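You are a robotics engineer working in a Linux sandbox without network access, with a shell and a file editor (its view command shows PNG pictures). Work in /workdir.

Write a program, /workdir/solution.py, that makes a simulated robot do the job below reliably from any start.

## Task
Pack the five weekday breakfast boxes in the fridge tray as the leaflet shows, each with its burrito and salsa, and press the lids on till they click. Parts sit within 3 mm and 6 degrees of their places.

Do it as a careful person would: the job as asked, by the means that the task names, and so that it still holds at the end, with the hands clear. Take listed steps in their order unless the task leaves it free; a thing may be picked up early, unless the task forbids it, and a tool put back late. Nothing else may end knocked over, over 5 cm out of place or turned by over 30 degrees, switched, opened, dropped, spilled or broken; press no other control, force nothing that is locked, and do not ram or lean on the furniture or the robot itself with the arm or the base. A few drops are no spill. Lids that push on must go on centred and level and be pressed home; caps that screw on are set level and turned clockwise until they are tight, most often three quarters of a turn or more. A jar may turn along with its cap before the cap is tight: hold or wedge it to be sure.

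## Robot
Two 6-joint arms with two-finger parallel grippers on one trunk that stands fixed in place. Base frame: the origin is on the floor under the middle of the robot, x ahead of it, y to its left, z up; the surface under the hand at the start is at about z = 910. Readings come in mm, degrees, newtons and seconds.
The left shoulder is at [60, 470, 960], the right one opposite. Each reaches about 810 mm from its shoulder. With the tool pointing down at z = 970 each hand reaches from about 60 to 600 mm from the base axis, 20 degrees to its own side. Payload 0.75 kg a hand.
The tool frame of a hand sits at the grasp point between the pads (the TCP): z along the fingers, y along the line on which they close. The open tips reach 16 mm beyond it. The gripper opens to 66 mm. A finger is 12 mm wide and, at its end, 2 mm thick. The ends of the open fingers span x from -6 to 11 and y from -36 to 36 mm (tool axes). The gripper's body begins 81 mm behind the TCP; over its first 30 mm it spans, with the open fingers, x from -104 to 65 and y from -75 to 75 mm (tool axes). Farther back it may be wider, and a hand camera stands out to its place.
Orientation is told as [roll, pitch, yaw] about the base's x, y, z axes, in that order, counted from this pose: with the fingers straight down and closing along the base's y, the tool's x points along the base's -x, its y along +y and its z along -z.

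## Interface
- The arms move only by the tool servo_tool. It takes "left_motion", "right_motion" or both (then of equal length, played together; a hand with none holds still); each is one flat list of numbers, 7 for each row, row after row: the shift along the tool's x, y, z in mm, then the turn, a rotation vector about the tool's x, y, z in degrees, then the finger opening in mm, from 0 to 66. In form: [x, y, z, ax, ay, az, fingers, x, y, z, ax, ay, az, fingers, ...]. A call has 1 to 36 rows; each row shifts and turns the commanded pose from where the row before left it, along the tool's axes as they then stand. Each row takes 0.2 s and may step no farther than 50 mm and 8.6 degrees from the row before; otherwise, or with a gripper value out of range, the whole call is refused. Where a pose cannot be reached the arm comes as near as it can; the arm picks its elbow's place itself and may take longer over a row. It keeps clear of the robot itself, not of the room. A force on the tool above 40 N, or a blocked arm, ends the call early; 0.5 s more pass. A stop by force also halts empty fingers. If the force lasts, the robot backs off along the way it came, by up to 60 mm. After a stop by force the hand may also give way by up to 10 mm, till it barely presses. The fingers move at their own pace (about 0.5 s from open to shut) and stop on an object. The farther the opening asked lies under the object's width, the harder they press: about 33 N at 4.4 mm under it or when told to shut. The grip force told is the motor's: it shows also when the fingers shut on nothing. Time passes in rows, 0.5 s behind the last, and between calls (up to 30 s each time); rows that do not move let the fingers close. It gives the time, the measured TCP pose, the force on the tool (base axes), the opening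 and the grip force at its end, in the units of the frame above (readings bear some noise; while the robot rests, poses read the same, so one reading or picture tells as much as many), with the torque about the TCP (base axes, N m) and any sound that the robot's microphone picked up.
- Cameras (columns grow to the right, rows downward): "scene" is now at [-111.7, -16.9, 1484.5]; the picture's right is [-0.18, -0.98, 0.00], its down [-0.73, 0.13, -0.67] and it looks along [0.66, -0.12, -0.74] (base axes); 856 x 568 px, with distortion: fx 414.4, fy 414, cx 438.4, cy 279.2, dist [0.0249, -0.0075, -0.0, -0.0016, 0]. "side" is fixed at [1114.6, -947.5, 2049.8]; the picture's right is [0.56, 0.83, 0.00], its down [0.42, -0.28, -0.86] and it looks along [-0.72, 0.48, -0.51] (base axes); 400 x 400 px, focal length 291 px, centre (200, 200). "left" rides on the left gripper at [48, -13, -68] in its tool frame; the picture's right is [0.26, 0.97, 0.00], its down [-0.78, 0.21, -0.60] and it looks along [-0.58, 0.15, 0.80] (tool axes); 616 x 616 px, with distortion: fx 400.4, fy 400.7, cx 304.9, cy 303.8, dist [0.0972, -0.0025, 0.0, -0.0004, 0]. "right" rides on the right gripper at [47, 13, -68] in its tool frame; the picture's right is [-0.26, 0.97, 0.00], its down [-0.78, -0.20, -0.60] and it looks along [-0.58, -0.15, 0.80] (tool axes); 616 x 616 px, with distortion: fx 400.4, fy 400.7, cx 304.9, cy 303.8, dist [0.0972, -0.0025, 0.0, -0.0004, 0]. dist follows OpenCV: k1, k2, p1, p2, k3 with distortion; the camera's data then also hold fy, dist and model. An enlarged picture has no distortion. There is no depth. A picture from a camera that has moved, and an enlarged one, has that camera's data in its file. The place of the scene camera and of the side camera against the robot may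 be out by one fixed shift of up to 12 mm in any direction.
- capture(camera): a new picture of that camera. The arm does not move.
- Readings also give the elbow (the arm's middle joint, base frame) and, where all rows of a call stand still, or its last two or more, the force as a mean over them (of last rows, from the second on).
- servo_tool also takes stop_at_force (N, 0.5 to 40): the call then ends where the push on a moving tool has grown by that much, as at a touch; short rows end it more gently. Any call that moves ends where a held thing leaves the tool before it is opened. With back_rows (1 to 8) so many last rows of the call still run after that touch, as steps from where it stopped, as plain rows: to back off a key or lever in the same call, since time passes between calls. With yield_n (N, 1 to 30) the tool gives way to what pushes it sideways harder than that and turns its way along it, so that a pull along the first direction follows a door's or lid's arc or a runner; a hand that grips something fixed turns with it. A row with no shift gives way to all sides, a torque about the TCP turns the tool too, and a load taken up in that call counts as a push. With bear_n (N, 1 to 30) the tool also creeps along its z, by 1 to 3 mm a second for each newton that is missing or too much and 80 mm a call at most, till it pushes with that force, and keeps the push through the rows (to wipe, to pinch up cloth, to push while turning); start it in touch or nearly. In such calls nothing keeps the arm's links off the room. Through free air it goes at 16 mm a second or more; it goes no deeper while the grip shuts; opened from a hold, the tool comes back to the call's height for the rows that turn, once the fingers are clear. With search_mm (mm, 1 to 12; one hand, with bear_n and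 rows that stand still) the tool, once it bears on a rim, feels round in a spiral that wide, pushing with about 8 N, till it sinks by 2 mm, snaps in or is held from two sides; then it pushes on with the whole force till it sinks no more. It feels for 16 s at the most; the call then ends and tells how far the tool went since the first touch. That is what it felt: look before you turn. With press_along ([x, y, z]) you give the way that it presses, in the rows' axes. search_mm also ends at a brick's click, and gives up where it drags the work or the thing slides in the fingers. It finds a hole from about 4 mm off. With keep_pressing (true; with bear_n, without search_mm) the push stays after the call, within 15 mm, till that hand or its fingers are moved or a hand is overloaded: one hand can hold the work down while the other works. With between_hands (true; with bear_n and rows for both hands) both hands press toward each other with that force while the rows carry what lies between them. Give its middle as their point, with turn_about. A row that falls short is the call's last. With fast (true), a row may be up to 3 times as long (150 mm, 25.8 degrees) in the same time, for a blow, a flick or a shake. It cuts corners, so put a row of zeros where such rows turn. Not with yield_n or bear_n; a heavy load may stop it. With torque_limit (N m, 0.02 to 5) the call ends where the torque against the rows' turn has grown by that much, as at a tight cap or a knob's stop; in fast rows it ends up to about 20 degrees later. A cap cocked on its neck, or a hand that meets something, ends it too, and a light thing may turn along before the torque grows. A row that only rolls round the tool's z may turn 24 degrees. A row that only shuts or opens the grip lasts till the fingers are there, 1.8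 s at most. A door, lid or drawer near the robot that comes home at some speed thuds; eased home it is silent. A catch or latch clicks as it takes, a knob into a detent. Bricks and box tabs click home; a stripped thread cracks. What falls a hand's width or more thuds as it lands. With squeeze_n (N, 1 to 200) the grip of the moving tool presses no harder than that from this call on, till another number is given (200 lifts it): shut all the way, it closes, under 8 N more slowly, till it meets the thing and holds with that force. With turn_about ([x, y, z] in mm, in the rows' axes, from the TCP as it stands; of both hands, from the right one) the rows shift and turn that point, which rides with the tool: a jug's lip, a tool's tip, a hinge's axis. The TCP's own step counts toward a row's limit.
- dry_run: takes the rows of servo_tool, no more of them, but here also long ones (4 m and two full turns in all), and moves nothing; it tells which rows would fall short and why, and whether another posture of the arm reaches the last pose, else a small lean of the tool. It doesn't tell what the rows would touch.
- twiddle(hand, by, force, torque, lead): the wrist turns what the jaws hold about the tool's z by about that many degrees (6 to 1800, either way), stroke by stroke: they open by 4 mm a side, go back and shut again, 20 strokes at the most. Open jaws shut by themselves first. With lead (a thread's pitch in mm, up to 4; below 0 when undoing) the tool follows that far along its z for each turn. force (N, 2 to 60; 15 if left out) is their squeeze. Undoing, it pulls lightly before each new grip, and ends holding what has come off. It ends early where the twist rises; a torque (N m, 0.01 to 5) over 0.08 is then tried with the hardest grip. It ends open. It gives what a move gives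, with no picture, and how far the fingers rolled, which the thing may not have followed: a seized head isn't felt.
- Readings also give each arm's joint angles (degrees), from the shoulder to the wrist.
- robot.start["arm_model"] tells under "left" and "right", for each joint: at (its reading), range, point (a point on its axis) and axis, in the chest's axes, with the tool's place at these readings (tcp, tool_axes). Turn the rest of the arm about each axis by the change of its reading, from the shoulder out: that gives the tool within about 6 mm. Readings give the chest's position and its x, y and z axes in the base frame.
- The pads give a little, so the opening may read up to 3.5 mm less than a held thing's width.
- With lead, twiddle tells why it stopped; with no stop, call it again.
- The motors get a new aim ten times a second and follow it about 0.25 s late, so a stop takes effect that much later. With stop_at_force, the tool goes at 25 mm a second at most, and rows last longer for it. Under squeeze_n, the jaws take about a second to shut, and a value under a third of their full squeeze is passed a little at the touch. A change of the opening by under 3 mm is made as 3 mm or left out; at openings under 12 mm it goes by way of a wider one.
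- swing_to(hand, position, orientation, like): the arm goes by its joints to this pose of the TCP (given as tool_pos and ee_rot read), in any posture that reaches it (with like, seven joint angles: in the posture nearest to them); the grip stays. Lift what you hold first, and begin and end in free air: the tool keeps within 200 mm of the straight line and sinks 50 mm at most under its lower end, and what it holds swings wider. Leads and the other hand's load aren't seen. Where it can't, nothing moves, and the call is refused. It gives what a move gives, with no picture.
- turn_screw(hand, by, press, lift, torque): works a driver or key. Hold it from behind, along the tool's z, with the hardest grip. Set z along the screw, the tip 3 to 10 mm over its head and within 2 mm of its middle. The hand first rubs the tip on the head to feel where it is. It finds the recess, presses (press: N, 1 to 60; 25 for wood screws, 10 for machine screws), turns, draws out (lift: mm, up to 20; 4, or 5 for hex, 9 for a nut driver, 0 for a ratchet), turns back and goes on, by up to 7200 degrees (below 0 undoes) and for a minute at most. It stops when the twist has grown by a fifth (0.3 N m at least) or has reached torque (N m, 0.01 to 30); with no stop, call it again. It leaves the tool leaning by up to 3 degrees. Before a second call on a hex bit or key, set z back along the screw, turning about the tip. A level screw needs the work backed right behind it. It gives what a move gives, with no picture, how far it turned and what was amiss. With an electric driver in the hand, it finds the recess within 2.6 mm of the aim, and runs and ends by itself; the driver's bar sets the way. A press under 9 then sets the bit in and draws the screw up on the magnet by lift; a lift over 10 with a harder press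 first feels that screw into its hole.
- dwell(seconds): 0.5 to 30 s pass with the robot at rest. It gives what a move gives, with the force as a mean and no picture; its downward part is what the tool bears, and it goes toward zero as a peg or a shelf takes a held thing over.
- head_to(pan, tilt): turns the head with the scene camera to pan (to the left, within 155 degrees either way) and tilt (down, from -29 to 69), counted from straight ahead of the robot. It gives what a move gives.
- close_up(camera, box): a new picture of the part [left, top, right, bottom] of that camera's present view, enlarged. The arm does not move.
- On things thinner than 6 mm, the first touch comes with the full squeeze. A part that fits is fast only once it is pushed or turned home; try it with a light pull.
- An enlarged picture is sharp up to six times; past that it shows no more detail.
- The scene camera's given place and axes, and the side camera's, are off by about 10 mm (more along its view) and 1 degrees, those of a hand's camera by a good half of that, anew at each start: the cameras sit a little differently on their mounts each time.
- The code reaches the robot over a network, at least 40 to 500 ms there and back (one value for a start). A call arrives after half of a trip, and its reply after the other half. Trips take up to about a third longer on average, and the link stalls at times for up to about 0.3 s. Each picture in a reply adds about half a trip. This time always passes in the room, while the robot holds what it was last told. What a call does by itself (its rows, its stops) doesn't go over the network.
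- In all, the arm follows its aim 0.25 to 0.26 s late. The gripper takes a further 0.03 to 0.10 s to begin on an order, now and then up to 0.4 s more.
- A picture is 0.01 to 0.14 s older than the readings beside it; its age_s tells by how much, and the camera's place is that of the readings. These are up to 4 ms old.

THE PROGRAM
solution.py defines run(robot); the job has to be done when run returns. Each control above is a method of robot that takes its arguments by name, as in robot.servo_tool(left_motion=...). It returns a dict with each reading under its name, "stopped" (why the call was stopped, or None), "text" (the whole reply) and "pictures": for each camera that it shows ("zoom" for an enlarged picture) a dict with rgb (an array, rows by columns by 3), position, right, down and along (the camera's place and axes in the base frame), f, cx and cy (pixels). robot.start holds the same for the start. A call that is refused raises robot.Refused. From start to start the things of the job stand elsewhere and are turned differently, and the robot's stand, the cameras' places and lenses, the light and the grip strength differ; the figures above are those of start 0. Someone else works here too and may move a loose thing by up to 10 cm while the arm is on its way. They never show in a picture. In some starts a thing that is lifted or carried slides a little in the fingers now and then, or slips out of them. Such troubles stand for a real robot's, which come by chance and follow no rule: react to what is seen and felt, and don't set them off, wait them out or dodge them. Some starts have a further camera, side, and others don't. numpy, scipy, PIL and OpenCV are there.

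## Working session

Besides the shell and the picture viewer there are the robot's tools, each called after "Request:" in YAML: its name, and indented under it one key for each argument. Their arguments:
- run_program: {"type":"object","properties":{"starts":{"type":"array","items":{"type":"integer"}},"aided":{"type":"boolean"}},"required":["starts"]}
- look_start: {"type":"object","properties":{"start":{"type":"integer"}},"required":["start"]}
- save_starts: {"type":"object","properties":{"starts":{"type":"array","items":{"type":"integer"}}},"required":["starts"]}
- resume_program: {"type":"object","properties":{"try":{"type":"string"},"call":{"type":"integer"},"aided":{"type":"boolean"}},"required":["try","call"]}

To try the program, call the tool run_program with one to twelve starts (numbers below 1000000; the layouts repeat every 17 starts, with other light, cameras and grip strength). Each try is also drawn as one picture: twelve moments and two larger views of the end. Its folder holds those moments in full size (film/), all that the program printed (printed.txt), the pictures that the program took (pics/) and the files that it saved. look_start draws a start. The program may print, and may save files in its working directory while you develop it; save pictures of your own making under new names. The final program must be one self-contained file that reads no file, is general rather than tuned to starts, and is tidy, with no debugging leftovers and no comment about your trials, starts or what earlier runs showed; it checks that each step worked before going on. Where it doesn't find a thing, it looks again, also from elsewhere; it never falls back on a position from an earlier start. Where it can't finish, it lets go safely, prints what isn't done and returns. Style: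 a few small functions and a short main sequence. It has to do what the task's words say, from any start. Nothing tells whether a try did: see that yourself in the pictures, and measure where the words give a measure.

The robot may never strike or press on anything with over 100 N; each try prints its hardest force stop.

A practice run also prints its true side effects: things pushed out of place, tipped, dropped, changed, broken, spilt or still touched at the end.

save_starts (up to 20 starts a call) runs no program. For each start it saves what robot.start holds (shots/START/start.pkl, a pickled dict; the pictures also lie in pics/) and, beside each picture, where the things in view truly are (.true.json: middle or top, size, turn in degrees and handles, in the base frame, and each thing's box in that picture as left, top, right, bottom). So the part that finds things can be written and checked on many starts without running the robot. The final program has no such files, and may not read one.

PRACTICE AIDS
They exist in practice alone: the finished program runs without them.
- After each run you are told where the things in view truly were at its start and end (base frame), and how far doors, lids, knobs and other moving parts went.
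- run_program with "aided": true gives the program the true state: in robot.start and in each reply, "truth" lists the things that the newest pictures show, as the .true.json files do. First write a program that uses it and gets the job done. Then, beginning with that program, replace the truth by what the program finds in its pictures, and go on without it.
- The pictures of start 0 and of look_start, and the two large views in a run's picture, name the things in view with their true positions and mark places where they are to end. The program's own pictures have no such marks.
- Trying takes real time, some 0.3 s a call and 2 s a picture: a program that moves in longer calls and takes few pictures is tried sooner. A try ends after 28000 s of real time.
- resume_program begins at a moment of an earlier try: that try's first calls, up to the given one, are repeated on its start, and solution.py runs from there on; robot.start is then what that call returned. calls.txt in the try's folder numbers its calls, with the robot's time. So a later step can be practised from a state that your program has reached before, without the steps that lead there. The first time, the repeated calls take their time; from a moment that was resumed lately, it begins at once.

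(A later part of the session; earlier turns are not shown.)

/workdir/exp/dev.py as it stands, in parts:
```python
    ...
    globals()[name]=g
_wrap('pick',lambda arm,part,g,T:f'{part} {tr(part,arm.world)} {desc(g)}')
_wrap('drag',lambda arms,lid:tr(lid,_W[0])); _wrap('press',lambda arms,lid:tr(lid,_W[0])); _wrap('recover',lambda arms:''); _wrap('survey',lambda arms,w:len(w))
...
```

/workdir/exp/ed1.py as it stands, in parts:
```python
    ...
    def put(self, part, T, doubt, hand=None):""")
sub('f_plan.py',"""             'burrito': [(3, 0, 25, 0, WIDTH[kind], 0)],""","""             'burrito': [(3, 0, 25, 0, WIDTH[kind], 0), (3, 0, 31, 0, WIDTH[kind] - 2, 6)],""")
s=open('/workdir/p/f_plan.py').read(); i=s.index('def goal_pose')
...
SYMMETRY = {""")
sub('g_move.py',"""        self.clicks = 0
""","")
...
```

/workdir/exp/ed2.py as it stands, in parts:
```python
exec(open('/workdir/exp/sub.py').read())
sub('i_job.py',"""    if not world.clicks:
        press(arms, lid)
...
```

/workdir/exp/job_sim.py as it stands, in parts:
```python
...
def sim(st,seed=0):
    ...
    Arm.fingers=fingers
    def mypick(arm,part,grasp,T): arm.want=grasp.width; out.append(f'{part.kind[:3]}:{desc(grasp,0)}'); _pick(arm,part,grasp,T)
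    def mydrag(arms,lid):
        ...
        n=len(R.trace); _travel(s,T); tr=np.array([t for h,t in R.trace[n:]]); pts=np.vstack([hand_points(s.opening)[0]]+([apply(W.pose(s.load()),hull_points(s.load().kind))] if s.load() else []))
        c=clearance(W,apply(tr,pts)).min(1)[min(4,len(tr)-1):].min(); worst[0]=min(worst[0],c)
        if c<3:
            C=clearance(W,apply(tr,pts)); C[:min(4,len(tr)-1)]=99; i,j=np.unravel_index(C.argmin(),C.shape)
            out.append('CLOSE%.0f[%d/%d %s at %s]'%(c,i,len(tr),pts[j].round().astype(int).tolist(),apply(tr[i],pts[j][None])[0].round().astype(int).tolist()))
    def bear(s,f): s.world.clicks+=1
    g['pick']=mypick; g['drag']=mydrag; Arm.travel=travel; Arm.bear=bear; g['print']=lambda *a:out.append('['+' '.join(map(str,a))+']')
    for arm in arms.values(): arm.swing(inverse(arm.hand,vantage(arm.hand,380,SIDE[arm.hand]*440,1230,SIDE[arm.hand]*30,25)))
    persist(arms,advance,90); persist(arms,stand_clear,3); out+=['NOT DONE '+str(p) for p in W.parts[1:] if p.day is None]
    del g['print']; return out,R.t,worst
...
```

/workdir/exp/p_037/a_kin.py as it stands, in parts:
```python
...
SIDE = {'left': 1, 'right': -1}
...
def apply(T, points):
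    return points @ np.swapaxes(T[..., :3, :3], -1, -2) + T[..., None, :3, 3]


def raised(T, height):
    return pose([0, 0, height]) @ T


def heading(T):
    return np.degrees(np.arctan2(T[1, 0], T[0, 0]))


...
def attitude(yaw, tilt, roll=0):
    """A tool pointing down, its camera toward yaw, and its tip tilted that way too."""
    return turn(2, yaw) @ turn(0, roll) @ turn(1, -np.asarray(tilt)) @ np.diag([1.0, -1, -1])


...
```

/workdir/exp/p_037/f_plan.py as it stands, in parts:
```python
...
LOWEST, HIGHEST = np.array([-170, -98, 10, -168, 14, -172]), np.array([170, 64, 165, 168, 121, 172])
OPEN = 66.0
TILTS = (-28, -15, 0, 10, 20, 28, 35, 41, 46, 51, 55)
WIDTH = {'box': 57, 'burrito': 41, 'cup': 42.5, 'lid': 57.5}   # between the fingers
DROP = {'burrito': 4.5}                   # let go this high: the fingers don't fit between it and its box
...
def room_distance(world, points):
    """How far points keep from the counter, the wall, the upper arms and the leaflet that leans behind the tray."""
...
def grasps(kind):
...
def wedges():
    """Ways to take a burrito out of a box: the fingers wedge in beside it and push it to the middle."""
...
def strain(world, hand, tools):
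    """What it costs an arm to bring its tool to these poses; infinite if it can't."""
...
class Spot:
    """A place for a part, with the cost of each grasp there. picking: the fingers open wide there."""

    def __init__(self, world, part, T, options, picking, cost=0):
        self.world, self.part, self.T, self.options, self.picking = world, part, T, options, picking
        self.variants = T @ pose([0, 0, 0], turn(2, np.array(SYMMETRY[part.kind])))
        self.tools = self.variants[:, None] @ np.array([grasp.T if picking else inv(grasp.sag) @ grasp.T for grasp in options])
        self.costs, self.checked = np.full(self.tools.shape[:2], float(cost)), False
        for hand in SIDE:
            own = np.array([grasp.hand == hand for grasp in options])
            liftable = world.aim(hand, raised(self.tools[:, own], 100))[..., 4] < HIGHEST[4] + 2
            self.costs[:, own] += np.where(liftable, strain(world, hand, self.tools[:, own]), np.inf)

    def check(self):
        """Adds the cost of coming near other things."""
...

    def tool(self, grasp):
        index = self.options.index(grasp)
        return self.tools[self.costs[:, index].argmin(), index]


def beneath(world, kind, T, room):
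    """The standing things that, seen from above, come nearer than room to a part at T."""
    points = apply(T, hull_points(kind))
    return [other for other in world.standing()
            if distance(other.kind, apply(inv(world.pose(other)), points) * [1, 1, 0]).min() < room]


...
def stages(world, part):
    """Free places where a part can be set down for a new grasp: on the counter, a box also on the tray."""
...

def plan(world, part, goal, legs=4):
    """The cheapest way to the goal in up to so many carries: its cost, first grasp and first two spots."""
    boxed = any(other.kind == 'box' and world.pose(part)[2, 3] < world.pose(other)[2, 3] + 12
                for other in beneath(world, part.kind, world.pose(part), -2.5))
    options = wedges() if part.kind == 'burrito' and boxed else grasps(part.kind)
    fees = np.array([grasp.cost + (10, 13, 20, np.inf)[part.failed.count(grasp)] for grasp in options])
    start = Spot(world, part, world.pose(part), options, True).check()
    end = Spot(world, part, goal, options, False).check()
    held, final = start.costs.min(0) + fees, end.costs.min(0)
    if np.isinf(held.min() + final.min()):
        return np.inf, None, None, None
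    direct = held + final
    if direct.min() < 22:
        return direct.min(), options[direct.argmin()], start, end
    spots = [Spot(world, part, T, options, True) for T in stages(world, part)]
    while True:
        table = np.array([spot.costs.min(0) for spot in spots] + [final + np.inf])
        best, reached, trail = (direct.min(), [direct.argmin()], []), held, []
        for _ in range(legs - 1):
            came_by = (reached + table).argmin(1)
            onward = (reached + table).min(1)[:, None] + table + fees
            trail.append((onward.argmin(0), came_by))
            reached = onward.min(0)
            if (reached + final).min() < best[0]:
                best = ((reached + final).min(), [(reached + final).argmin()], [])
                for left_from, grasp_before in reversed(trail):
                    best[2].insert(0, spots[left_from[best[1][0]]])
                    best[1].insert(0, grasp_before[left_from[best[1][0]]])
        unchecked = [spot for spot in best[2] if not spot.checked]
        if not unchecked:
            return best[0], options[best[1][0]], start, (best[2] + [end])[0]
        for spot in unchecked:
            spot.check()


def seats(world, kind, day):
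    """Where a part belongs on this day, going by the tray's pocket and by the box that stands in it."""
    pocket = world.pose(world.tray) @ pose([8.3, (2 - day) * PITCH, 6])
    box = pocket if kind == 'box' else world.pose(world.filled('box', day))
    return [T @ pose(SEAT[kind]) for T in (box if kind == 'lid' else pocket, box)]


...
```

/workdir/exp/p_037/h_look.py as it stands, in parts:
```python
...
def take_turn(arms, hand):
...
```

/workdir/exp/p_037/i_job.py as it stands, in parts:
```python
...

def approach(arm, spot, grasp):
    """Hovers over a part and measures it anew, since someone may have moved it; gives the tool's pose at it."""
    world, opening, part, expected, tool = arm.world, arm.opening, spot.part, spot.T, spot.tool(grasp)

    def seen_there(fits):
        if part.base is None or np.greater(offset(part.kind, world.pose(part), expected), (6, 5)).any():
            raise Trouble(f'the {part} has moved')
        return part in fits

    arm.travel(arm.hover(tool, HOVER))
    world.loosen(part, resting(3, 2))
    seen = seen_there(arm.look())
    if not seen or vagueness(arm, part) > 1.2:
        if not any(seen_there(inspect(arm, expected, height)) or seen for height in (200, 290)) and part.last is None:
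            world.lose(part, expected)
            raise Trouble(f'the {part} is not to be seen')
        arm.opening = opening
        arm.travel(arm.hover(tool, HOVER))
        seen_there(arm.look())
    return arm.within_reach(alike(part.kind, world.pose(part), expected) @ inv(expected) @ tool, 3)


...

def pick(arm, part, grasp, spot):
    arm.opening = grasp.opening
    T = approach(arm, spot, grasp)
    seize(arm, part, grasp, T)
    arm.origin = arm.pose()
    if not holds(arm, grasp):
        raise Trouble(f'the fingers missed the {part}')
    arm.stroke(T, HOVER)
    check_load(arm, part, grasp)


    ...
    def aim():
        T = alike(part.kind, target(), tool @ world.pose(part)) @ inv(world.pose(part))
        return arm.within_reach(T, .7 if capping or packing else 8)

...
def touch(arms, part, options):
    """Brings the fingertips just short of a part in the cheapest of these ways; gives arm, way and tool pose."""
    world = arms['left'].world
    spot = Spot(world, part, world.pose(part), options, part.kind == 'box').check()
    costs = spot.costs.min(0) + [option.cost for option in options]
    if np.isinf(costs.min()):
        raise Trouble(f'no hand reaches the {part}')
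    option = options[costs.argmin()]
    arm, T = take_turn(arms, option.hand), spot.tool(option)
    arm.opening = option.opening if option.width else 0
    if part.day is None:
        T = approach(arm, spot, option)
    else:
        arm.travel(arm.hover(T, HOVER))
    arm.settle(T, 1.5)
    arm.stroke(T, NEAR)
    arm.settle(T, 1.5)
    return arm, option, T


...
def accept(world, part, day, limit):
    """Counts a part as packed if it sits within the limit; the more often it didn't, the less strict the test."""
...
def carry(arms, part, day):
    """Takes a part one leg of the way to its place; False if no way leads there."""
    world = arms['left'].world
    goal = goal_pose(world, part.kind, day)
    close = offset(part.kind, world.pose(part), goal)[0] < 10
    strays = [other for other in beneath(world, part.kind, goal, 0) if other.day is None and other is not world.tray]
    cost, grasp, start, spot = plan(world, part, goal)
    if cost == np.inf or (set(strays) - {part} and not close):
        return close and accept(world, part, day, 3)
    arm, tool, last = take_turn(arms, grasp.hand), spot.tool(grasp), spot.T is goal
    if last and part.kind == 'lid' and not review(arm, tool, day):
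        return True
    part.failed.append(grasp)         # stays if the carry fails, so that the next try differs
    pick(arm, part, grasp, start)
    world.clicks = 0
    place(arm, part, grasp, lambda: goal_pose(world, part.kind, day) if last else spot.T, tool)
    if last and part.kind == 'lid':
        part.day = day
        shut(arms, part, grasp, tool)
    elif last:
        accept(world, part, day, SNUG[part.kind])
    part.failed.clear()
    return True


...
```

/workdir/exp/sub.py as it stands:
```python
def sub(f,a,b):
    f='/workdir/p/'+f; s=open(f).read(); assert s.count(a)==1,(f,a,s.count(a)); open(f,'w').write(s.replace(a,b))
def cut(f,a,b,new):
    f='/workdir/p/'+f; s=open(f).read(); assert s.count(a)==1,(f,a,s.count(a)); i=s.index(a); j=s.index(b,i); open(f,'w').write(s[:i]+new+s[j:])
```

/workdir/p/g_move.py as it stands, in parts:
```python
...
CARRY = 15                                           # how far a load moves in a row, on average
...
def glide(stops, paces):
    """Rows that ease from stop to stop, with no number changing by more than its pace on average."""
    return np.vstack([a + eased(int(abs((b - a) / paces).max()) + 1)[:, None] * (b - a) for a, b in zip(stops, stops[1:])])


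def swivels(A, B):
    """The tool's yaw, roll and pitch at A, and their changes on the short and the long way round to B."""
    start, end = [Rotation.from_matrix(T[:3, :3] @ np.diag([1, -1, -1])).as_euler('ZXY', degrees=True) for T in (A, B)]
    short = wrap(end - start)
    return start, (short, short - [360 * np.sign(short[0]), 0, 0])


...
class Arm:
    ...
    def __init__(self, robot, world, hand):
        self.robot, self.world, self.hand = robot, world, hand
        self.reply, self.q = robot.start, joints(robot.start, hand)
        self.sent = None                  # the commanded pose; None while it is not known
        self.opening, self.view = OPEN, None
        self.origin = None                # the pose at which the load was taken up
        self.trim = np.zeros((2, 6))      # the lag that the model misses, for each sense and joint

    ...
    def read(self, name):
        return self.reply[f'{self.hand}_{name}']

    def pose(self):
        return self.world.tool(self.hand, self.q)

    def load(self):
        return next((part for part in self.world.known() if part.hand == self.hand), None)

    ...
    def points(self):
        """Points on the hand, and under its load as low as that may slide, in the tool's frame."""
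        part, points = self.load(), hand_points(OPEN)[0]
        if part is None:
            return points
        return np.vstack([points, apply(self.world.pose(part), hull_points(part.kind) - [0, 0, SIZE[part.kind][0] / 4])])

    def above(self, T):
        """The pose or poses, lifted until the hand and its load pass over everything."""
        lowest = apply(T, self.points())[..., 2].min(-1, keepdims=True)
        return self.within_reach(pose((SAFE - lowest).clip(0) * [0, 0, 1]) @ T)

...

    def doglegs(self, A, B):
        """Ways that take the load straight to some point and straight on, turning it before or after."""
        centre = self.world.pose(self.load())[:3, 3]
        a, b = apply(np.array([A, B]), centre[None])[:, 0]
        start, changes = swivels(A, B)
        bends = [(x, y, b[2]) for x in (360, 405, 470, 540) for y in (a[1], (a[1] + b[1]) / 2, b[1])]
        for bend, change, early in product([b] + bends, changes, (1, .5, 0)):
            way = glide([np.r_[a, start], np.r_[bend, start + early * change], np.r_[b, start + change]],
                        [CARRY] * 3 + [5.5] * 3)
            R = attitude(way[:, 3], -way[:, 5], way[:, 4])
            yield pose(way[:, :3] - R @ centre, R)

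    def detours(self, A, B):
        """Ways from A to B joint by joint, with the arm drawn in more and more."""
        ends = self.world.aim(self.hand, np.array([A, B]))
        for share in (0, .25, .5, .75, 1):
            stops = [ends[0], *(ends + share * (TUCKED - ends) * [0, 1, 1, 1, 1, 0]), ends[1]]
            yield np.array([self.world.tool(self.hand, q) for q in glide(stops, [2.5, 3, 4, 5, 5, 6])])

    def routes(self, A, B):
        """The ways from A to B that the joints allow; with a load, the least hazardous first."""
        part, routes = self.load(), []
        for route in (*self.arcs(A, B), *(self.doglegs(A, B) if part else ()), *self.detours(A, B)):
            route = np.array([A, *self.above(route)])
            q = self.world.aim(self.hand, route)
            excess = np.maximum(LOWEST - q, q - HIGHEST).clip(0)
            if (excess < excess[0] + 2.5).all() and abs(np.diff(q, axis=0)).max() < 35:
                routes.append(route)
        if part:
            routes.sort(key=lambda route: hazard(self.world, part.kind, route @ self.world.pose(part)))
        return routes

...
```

View /workdir/v/a.png

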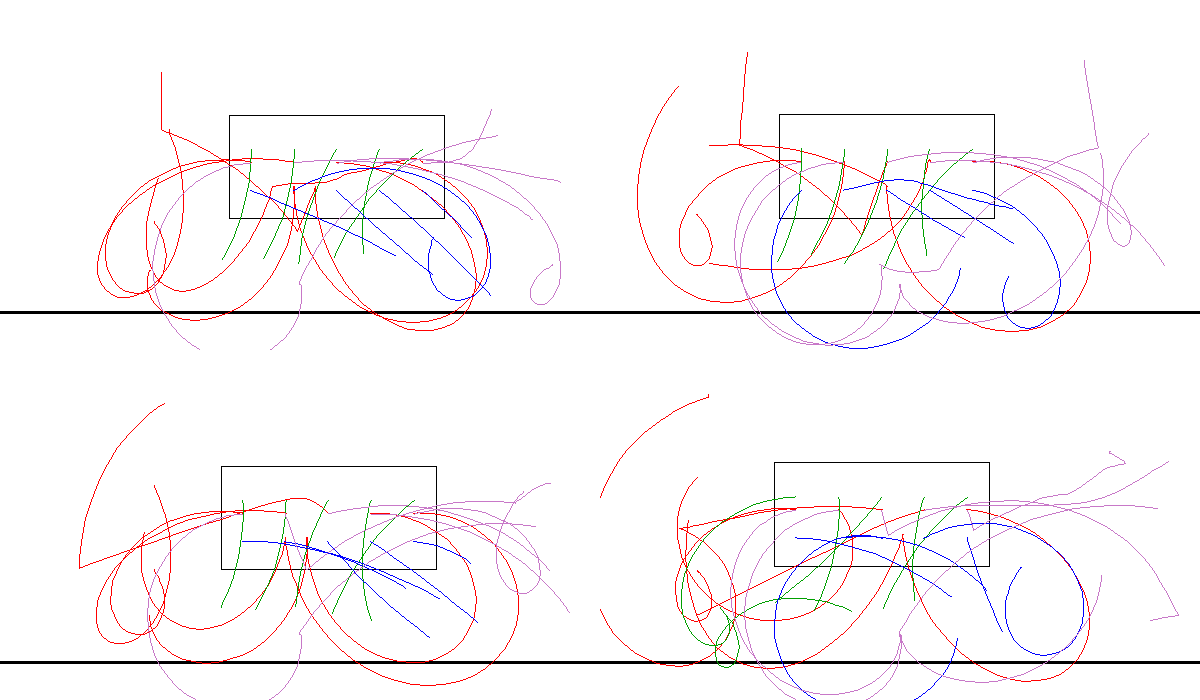

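```bash
cd /workdir && python3 - <<'EOF'
exec(open('exp/sub.py').read())
cut('g_move.py','''    def doglegs(self, A, B):''','''    def detours(''','''    def doglegs(self, A, B):
        """Ways that take the load straight to some point and on, turning it before, after or there, the tool uprighted."""
        centre = self.world.pose(self.load())[:3, 3]
        a, b = apply(np.array([A, B]), centre[None])[:, 0]
        start, changes = swivels(A, B)
        bends = product((360, 405, 470, 540), (a[1], (a[1] + b[1]) / 2, b[1], 290 * SIDE[self.hand]), [b[2]])
        turns = [((1,), 1), ((.5,), 1), ((0,), 1), ((.15, .85), .4), ((.15, .85), 0)]
        for bend, change, (shares, lean) in product([b, *bends], changes, turns):
            stops = [np.r_[bend, (start + share * change) * [1, 1, lean]] for share in shares]
            way = glide([np.r_[a, start], *stops, np.r_[b, start + change]], [CARRY] * 3 + [5.5] * 3)
            R = attitude(way[:, 3], -way[:, 5], way[:, 4])
            yield pose(way[:, :3] - R @ centre, R)

''')
sub('f_plan.py','''OPEN = 66.0
''','''OPEN = 66.0
UNWIND = 7                                # the cost of a carry on which the wrist must roll the long way round
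''')
sub('f_plan.py','''        self.costs, self.checked = np.full(self.tools.shape[:2], float(cost)), False
''','''        self.costs, self.wound = np.zeros((2, *self.tools.shape[:2]))
        self.checked = False
''')
sub('f_plan.py','def __init__(self, world, part, T, options, picking, cost=0):','def __init__(self, world, part, T, options, picking):')
sub('f_plan.py','''            liftable = world.aim(hand, raised(self.tools[:, own], 100))[..., 4] < HIGHEST[4] + 2
            self.costs[:, own] += np.where(liftable, strain(world, hand, self.tools[:, own]), np.inf)
''','''            lifted = world.aim(hand, raised(self.tools[:, own], 100))
            self.costs[:, own] = np.where(lifted[..., 4] < HIGHEST[4] + 2, strain(world, hand, self.tools[:, own]), np.inf)
            self.wound[:, own] = np.sign(lifted[..., 5])
''')
cut('f_plan.py','''    def tool(self, grasp):''','''def beneath(''','''    def prices(self):
        """The cost of each variant and grasp, first with the wrist wound one way, then the other."""
        return np.hstack([self.costs + UNWIND * (self.wound != way) for way in (1, -1)])

    def tool(self, index):
        return self.tools[self.prices()[:, index].argmin(), index % len(self.options)]


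''')
cut('f_plan.py','''def plan(''','''def seats(''','''def plan(world, part, goal, legs=4):
    """The cheapest way to the goal in up to so many carries: its first grasp and the first two spots, or None."""
    boxed = any(other.kind == 'box' and world.pose(part)[2, 3] < world.pose(other)[2, 3] + 12
                for other in beneath(world, part.kind, world.pose(part), -2.5))
    options = wedges() if part.kind == 'burrito' and boxed else grasps(part.kind)
    fees = np.array([grasp.cost + (10, 13, 20, np.inf)[part.failed.count(grasp)] for grasp in options] * 2)
    start = Spot(world, part, world.pose(part), options, True).check()
    end = Spot(world, part, goal, options, False).check()
    held, final = start.prices().min(0) + fees, end.prices().min(0)
    if np.isinf(held.min() + final.min()):
        return None
    direct = held + final
    spots = [Spot(world, part, T, options, True) for T in stages(world, part)] if direct.min() >= 22 else []
    while True:
        table = np.array([spot.prices().min(0) for spot in spots] + [final + np.inf])
        cost, indices, stops, reached, trail = direct.min(), [direct.argmin()], [], held, []
        for _ in range(legs - 1):
            onward = (reached + table).min(1)[:, None] + table + fees
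            trail.append((onward.argmin(0), (reached + table).argmin(1)))
            reached = onward.min(0)
            if (reached + final).min() < cost:
                cost, indices, stops = (reached + final).min(), [(reached + final).argmin()], []
                for left_from, came_by in reversed(trail):
                    stops.insert(0, spots[left_from[indices[0]]])
                    indices.insert(0, came_by[left_from[indices[0]]])
        if all(spot.checked for spot in stops):
            return (indices[0], start, (stops + [end])[0]) if cost < np.inf else None
        for spot in stops:
            if not spot.checked:
                spot.check()


''')
sub('f_plan.py',"its first grasp and the first two spots, or None","the index of its first grasp and two spots, or None")
sub('i_job.py','''def approach(arm, spot, grasp):''','''def approach(arm, spot, tool):''')
sub('i_job.py','''    world, opening, part, expected, tool = arm.world, arm.opening, spot.part, spot.T, spot.tool(grasp)
''','''    world, opening, part, expected = arm.world, arm.opening, spot.part, spot.T
''')
sub('i_job.py','''def pick(arm, part, grasp, spot):
    arm.opening = grasp.opening
    T = approach(arm, spot, grasp)
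''','''def pick(arm, part, grasp, spot, tool):
    arm.opening = grasp.opening
    T = approach(arm, spot, tool)
''')
sub('i_job.py','''    costs = spot.costs.min(0) + [option.cost for option in options]
''','''    costs = spot.prices().min(0) + [option.cost for option in options * 2]
''')
sub('i_job.py','''    option = options[costs.argmin()]
    arm, T = take_turn(arms, option.hand), spot.tool(option)
''','''    option, T = (options * 2)[costs.argmin()], spot.tool(costs.argmin())
    arm = take_turn(arms, option.hand)
''')
sub('i_job.py',"T = approach(arm, spot, option)","T = approach(arm, spot, T)")
sub('i_job.py','''    cost, grasp, start, spot = plan(world, part, goal)
    if cost == np.inf or (set(strays) - {part} and not close):
        return close and accept(world, part, day, 3)
    arm, tool, last = take_turn(arms, grasp.hand), spot.tool(grasp), spot.T is goal
''','''    leg = plan(world, part, goal)
    if leg is None or (set(strays) - {part} and not close):
        return close and accept(world, part, day, 3)
    index, start, spot = leg
    grasp, tool, last = (start.options * 2)[index], spot.tool(index), spot.T is goal
    arm = take_turn(arms, grasp.hand)
''')
sub('i_job.py',"pick(arm, part, grasp, start)","pick(arm, part, grasp, start, start.tool(index))")
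EOF
sed -i 's/def mypick(arm,part,grasp,T):/def mypick(arm,part,grasp,*T):/; s/_pick(arm,part,grasp,T)/_pick(arm,part,grasp,*T)/' exp/job_sim.py
sed -i "s/_wrap('pick',lambda arm,part,g,T:/_wrap('pick',lambda arm,part,g,*T:/" exp/dev.py
python3 exp/route_stat.py 0 0 1 5 8
```

```text
0 [] T=1048 clear 3 cpu 55
1 [] T=1048 clear 4 cpu 47
5 [] T=1103 clear 4 cpu 43
Traceback (most recent call last):
  File "/workdir/exp/route_stat.py", line 21, in <module>
    t=time.time(); PATHS.clear(); out,T,worst=sim(st,int(sys.argv[1])); print(st,[o for o in out if o[0] in '[NC'],'T=%.0f'%T,'clear %.0f'%worst[0],'cpu %.0f'%(time.time()-t),flush=True)
                                              ~~~^^^^^^^^^^^^^^^^^^^^^
  File "<string>", line 37, in sim
  File "/workdir/p/i_job.py", line 365, in persist
    recover(arms)
    ~~~~~~~^^^^^^
  File "/workdir/p/i_job.py", line 321, in recover
    arm.call('dwell', seconds=2)          # fingers that have lost it come to shut
    ~~~~~~~~^^^^^^^^^^^^^^^^^^^^
  File "/workdir/p/g_move.py", line 76, in call
    reply = getattr(self.robot, name)(**arguments)
            ~~~~~~~^^^^^^^^^^^^^^^^^^
AttributeError: 'Fake' object has no attribute 'dwell'
```

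View /workdir/v/a.png

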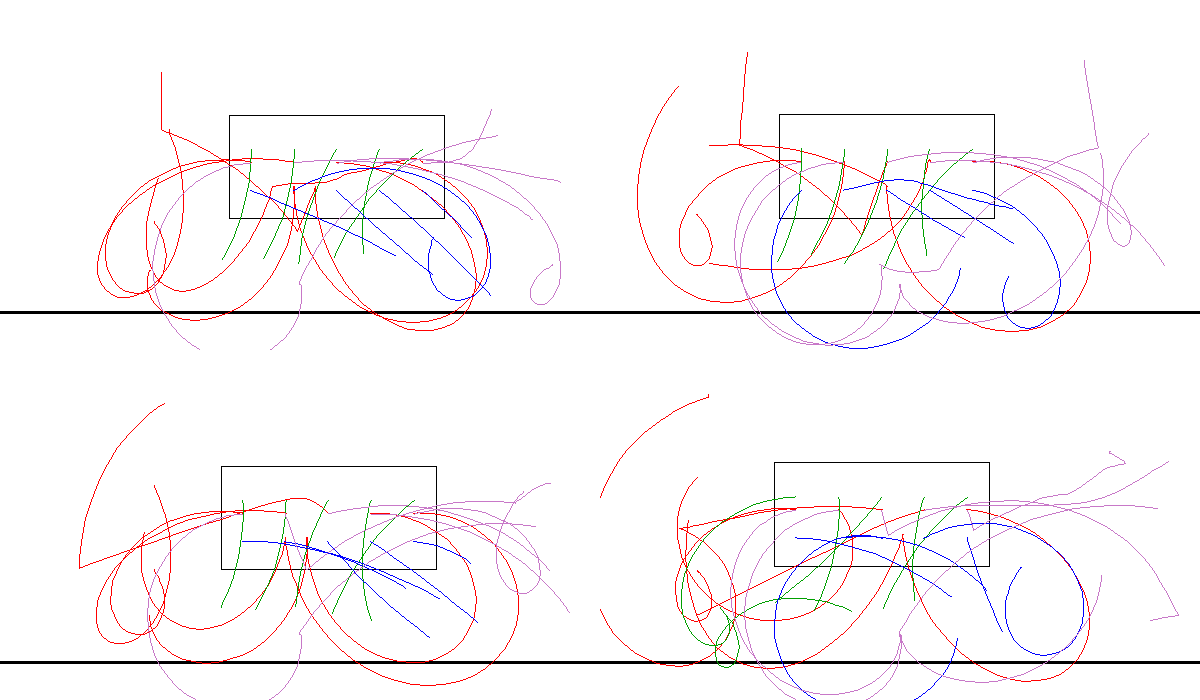

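```bash
cd /workdir && echo "Fake.dwell=lambda s,seconds: s.reply()" >> exp/fake.py && sed -i 's/^    persist(arms,advance,90)/    def myrecover(arms):\n        for a in arms.values():\n            if a.load(): p=a.load(); W.put(p,a.origin@W.pose(p),resting(1,1))\n    g["recover"]=myrecover\n    persist(arms,advance,90)/' exp/job_sim.py && python3 exp/job_sim.py 0 8
```

```text
8 box:L-45/41 box:Rp-31/35 box:Lp-81/41 box:Lp81/41 [Trying again: the left arm has no clear way] box:Lp81/41 [Trying again: the left arm has no clear way] box:Lp81/41 [Trying again: the left arm has no clear way] box:Lp81/41 [Trying again: the left arm has no clear way] box:Lp56/35 box:Lp81/51 box:L-45/35 box:Lp-31/28 bur:R3/28 bur:R3/51 bur:L3/28 bur:L3/51 bur:L3/35 bur:L3/28 cup:L0/35 cup:L0/55 CLOSE2[28/29 [-9, 3, 61] at [533, 130, 963]] cup:L0/35 cup:R0/35 cup:R0/35 lid:R-30/28 lid:L-30/28 lid:R-30/28 lid:L-30/35 lid:R-60/51 lid:R-30/46 DRAG(795,-404,-103) lid:R-30/46 T=1267 clear 2 cpu 56
```

```bash
cd /workdir && cat > /tmp/t1.py <<'EOF'
import sys
sys.argv=['x','0']
exec(open('/workdir/exp/job_sim.py').read())
_t=_travel
def _travel(s,T):
    try: return _t(s,T)
    except Trouble:
        here=s.pose(); A,B=s.above(here),s.above(T); L=s.world.pose(s.load()); pts=s.points()
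        w=sys.stdout.write
        w(f'A {(A@L)[:3,3]} {heading(A@L):.0f} q {s.world.aim(s.hand,A)}\nB {(B@L)[:3,3]} {heading(B@L):.0f} q {s.world.aim(s.hand,B)} room {room_distance(s.world,apply(np.array([A,B]),pts)).min(1)}\n')
        R=s.routes(A,B); w(f'{len(R)} {np.array([room_distance(s.world,apply(r,pts)).min() for r in R])}\n')
        raise SystemExit
sim(8)
EOF
python3 /tmp/t1.py
```

```text
A [ 785.5   383.75 1013.36] 119 q [   8.73   50.49   22.61  -25.17   70.73 -140.91]
B [ 522.66  359.83 1014.08] 90 q [   3.72   -8.72  114.81   -0.39   27.07 -174.88] room [10.57 80.  ]
0 []
```

```bash
cd /workdir && python3 - <<'EOF'
exec(open('exp/sub.py').read())
sub('f_plan.py','''            self.costs[:, own] = np.where(lifted[..., 4] < HIGHEST[4] + 2, strain(world, hand, self.tools[:, own]), np.inf)
''','''            liftable = ((LOWEST - 2 < lifted) & (lifted < HIGHEST + 2)).all(-1)
            self.costs[:, own] = np.where(liftable, strain(world, hand, self.tools[:, own]), np.inf)
''')
sub('g_move.py',"(excess < excess[0] + 2.5).all()","(excess < excess[[0, -1]].max(0) + 2.5).all()")
EOF
python3 exp/route_stat.py 0 0 1 5 8 > /tmp/o1 2>&1 & python3 exp/job_sim.py 0 2 3 4 | cut -c1-330; wait; cat /tmp/o1
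```

```text
2 box:L-15/35 box:Rp-31/41 box:L-15/35 box:Rp-31/41 box:Lp-81/46 box:Lp81/35 box:L-60/35 box:Lp-81/28 bur:R3/28 bur:R3/28 bur:R3/41 bur:L-7/55 bur:L3/41 cup:R0/46 cup:R0/35 cup:R0/35 cup:R0/28 cup:R0/28 lid:R-30/28 lid:L-30/35 lid:R-30/46 lid:R-30/35 lid:R-30/28 lid:R-60/46 T=1085 clear 3 cpu 38
3 box:L-45/41 box:Rp-31/35 box:L-45/41 box:Rp-31/35 box:Lp-81/46 box:Lp-31/35 box:L-60/35 box:Lp-81/28 bur:R3/20 bur:R3/28 bur:R3/41 bur:L-7/55 bur:L3/41 cup:R0/51 cup:R0/41 cup:R0/35 cup:R0/35 cup:R0/28 lid:R-30/28 lid:L-30/35 lid:R-45/46 lid:R-30/35 lid:R-30/28 DRAG(790,-359,-119) lid:R-30/35 T=1093 clear 4 cpu 36
4 box:L15/41 box:Rp-81/35 box:L-30/46 box:Rp-31/35 box:L60/51 CLOSE-1[4/79 [76, -29, 141] at [871, 220, 1020]] box:R-30/35 box:Lp-31/35 box:L-60/35 box:Lp-81/28 bur:L3/41 bur:L3/55 bur:R3/41 bur:R3/20 bur:R3/28 cup:R0/51 cup:R0/41 cup:R0/35 cup:R0/35 cup:R0/28 lid:R-30/28 lid:L-30/35 lid:R-45/46 lid:R-30/35 lid:R-30/28 lid:R-30/
0 [] T=1039 clear 3 cpu 32
1 [] T=1039 clear 4 cpu 31
5 [] T=1094 clear 4 cpu 34
8 ['CLOSE2[25/29 [-9, 3, 61] at [533, 130, 963]]'] T=1198 clear 2 cpu 46
box 29 rows 43 over 0.22 xmin [239. 250. 275. 284.] zmax [1066. 1075. 1076.] tilt [59. 60. 65.] dq [12. 13. 14.] step 42 q5 16 r 170
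burrito 21 rows 23 over 0.52 xmin [339. 343. 353. 353.] zmax [1013. 1014. 1014.] tilt [7. 9. 9.] dq [ 9.  9. 10.] step 37 q5 40 r 246
cup 20 rows 24 over 0.36 xmin [290. 304. 305. 316.] zmax [1000. 1000. 1000.] tilt [ 9. 10. 12.] dq [11. 11. 13.] step 33 q5 23 r 234
lid 26 rows 32 over 0.36 xmin [311. 311. 340. 350.] zmax [1033. 1036. 1050.] tilt [10. 13. 27.] dq [10. 13. 13.] step 72 q5 21 r 239
```

View /workdir/v/a.png

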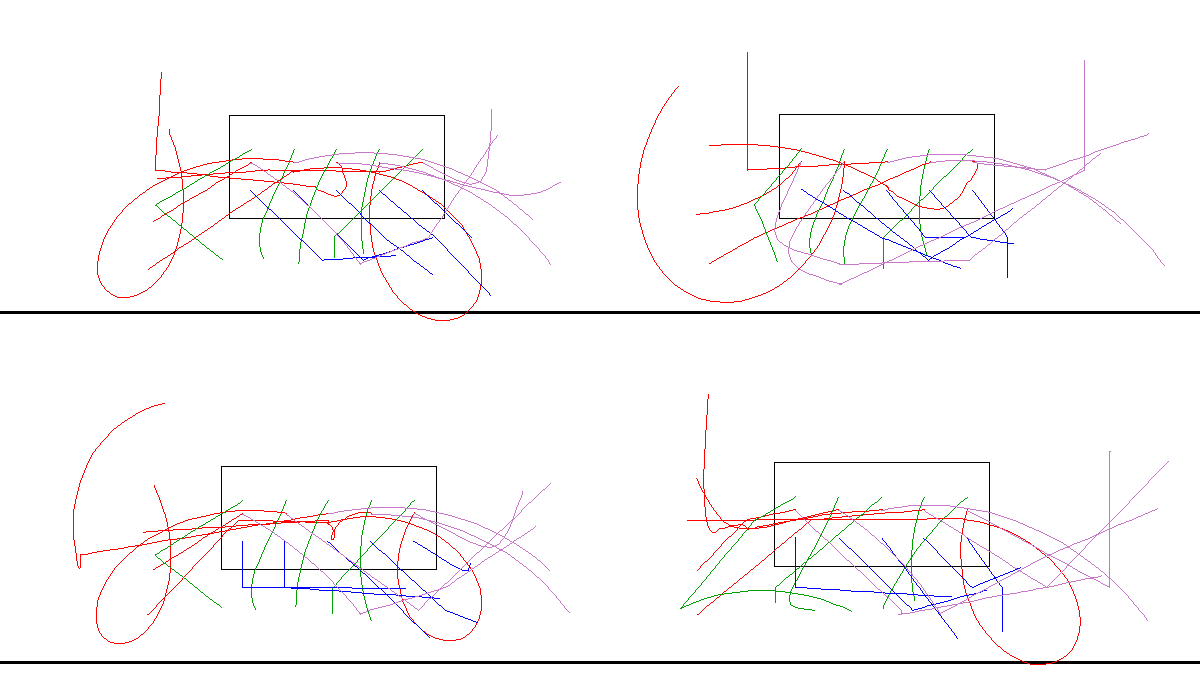

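```bash
cd /workdir; ls; wc -l p/*.py; cat build.sh
```

```text
build.sh
exp
p
pics
runs
shots
solution.py
src
start0
v
  131 p/a_kin.py
   85 p/b_model.py
  143 p/c_view.py
  167 p/d_world.py
  200 p/e_find.py
  265 p/f_plan.py
  288 p/g_move.py
   76 p/h_look.py
  385 p/i_job.py
 1740 total
#!/bin/bash
cd /workdir; cat p/[a-y]_*.py exp/dev.py "$@" > solution.py
```

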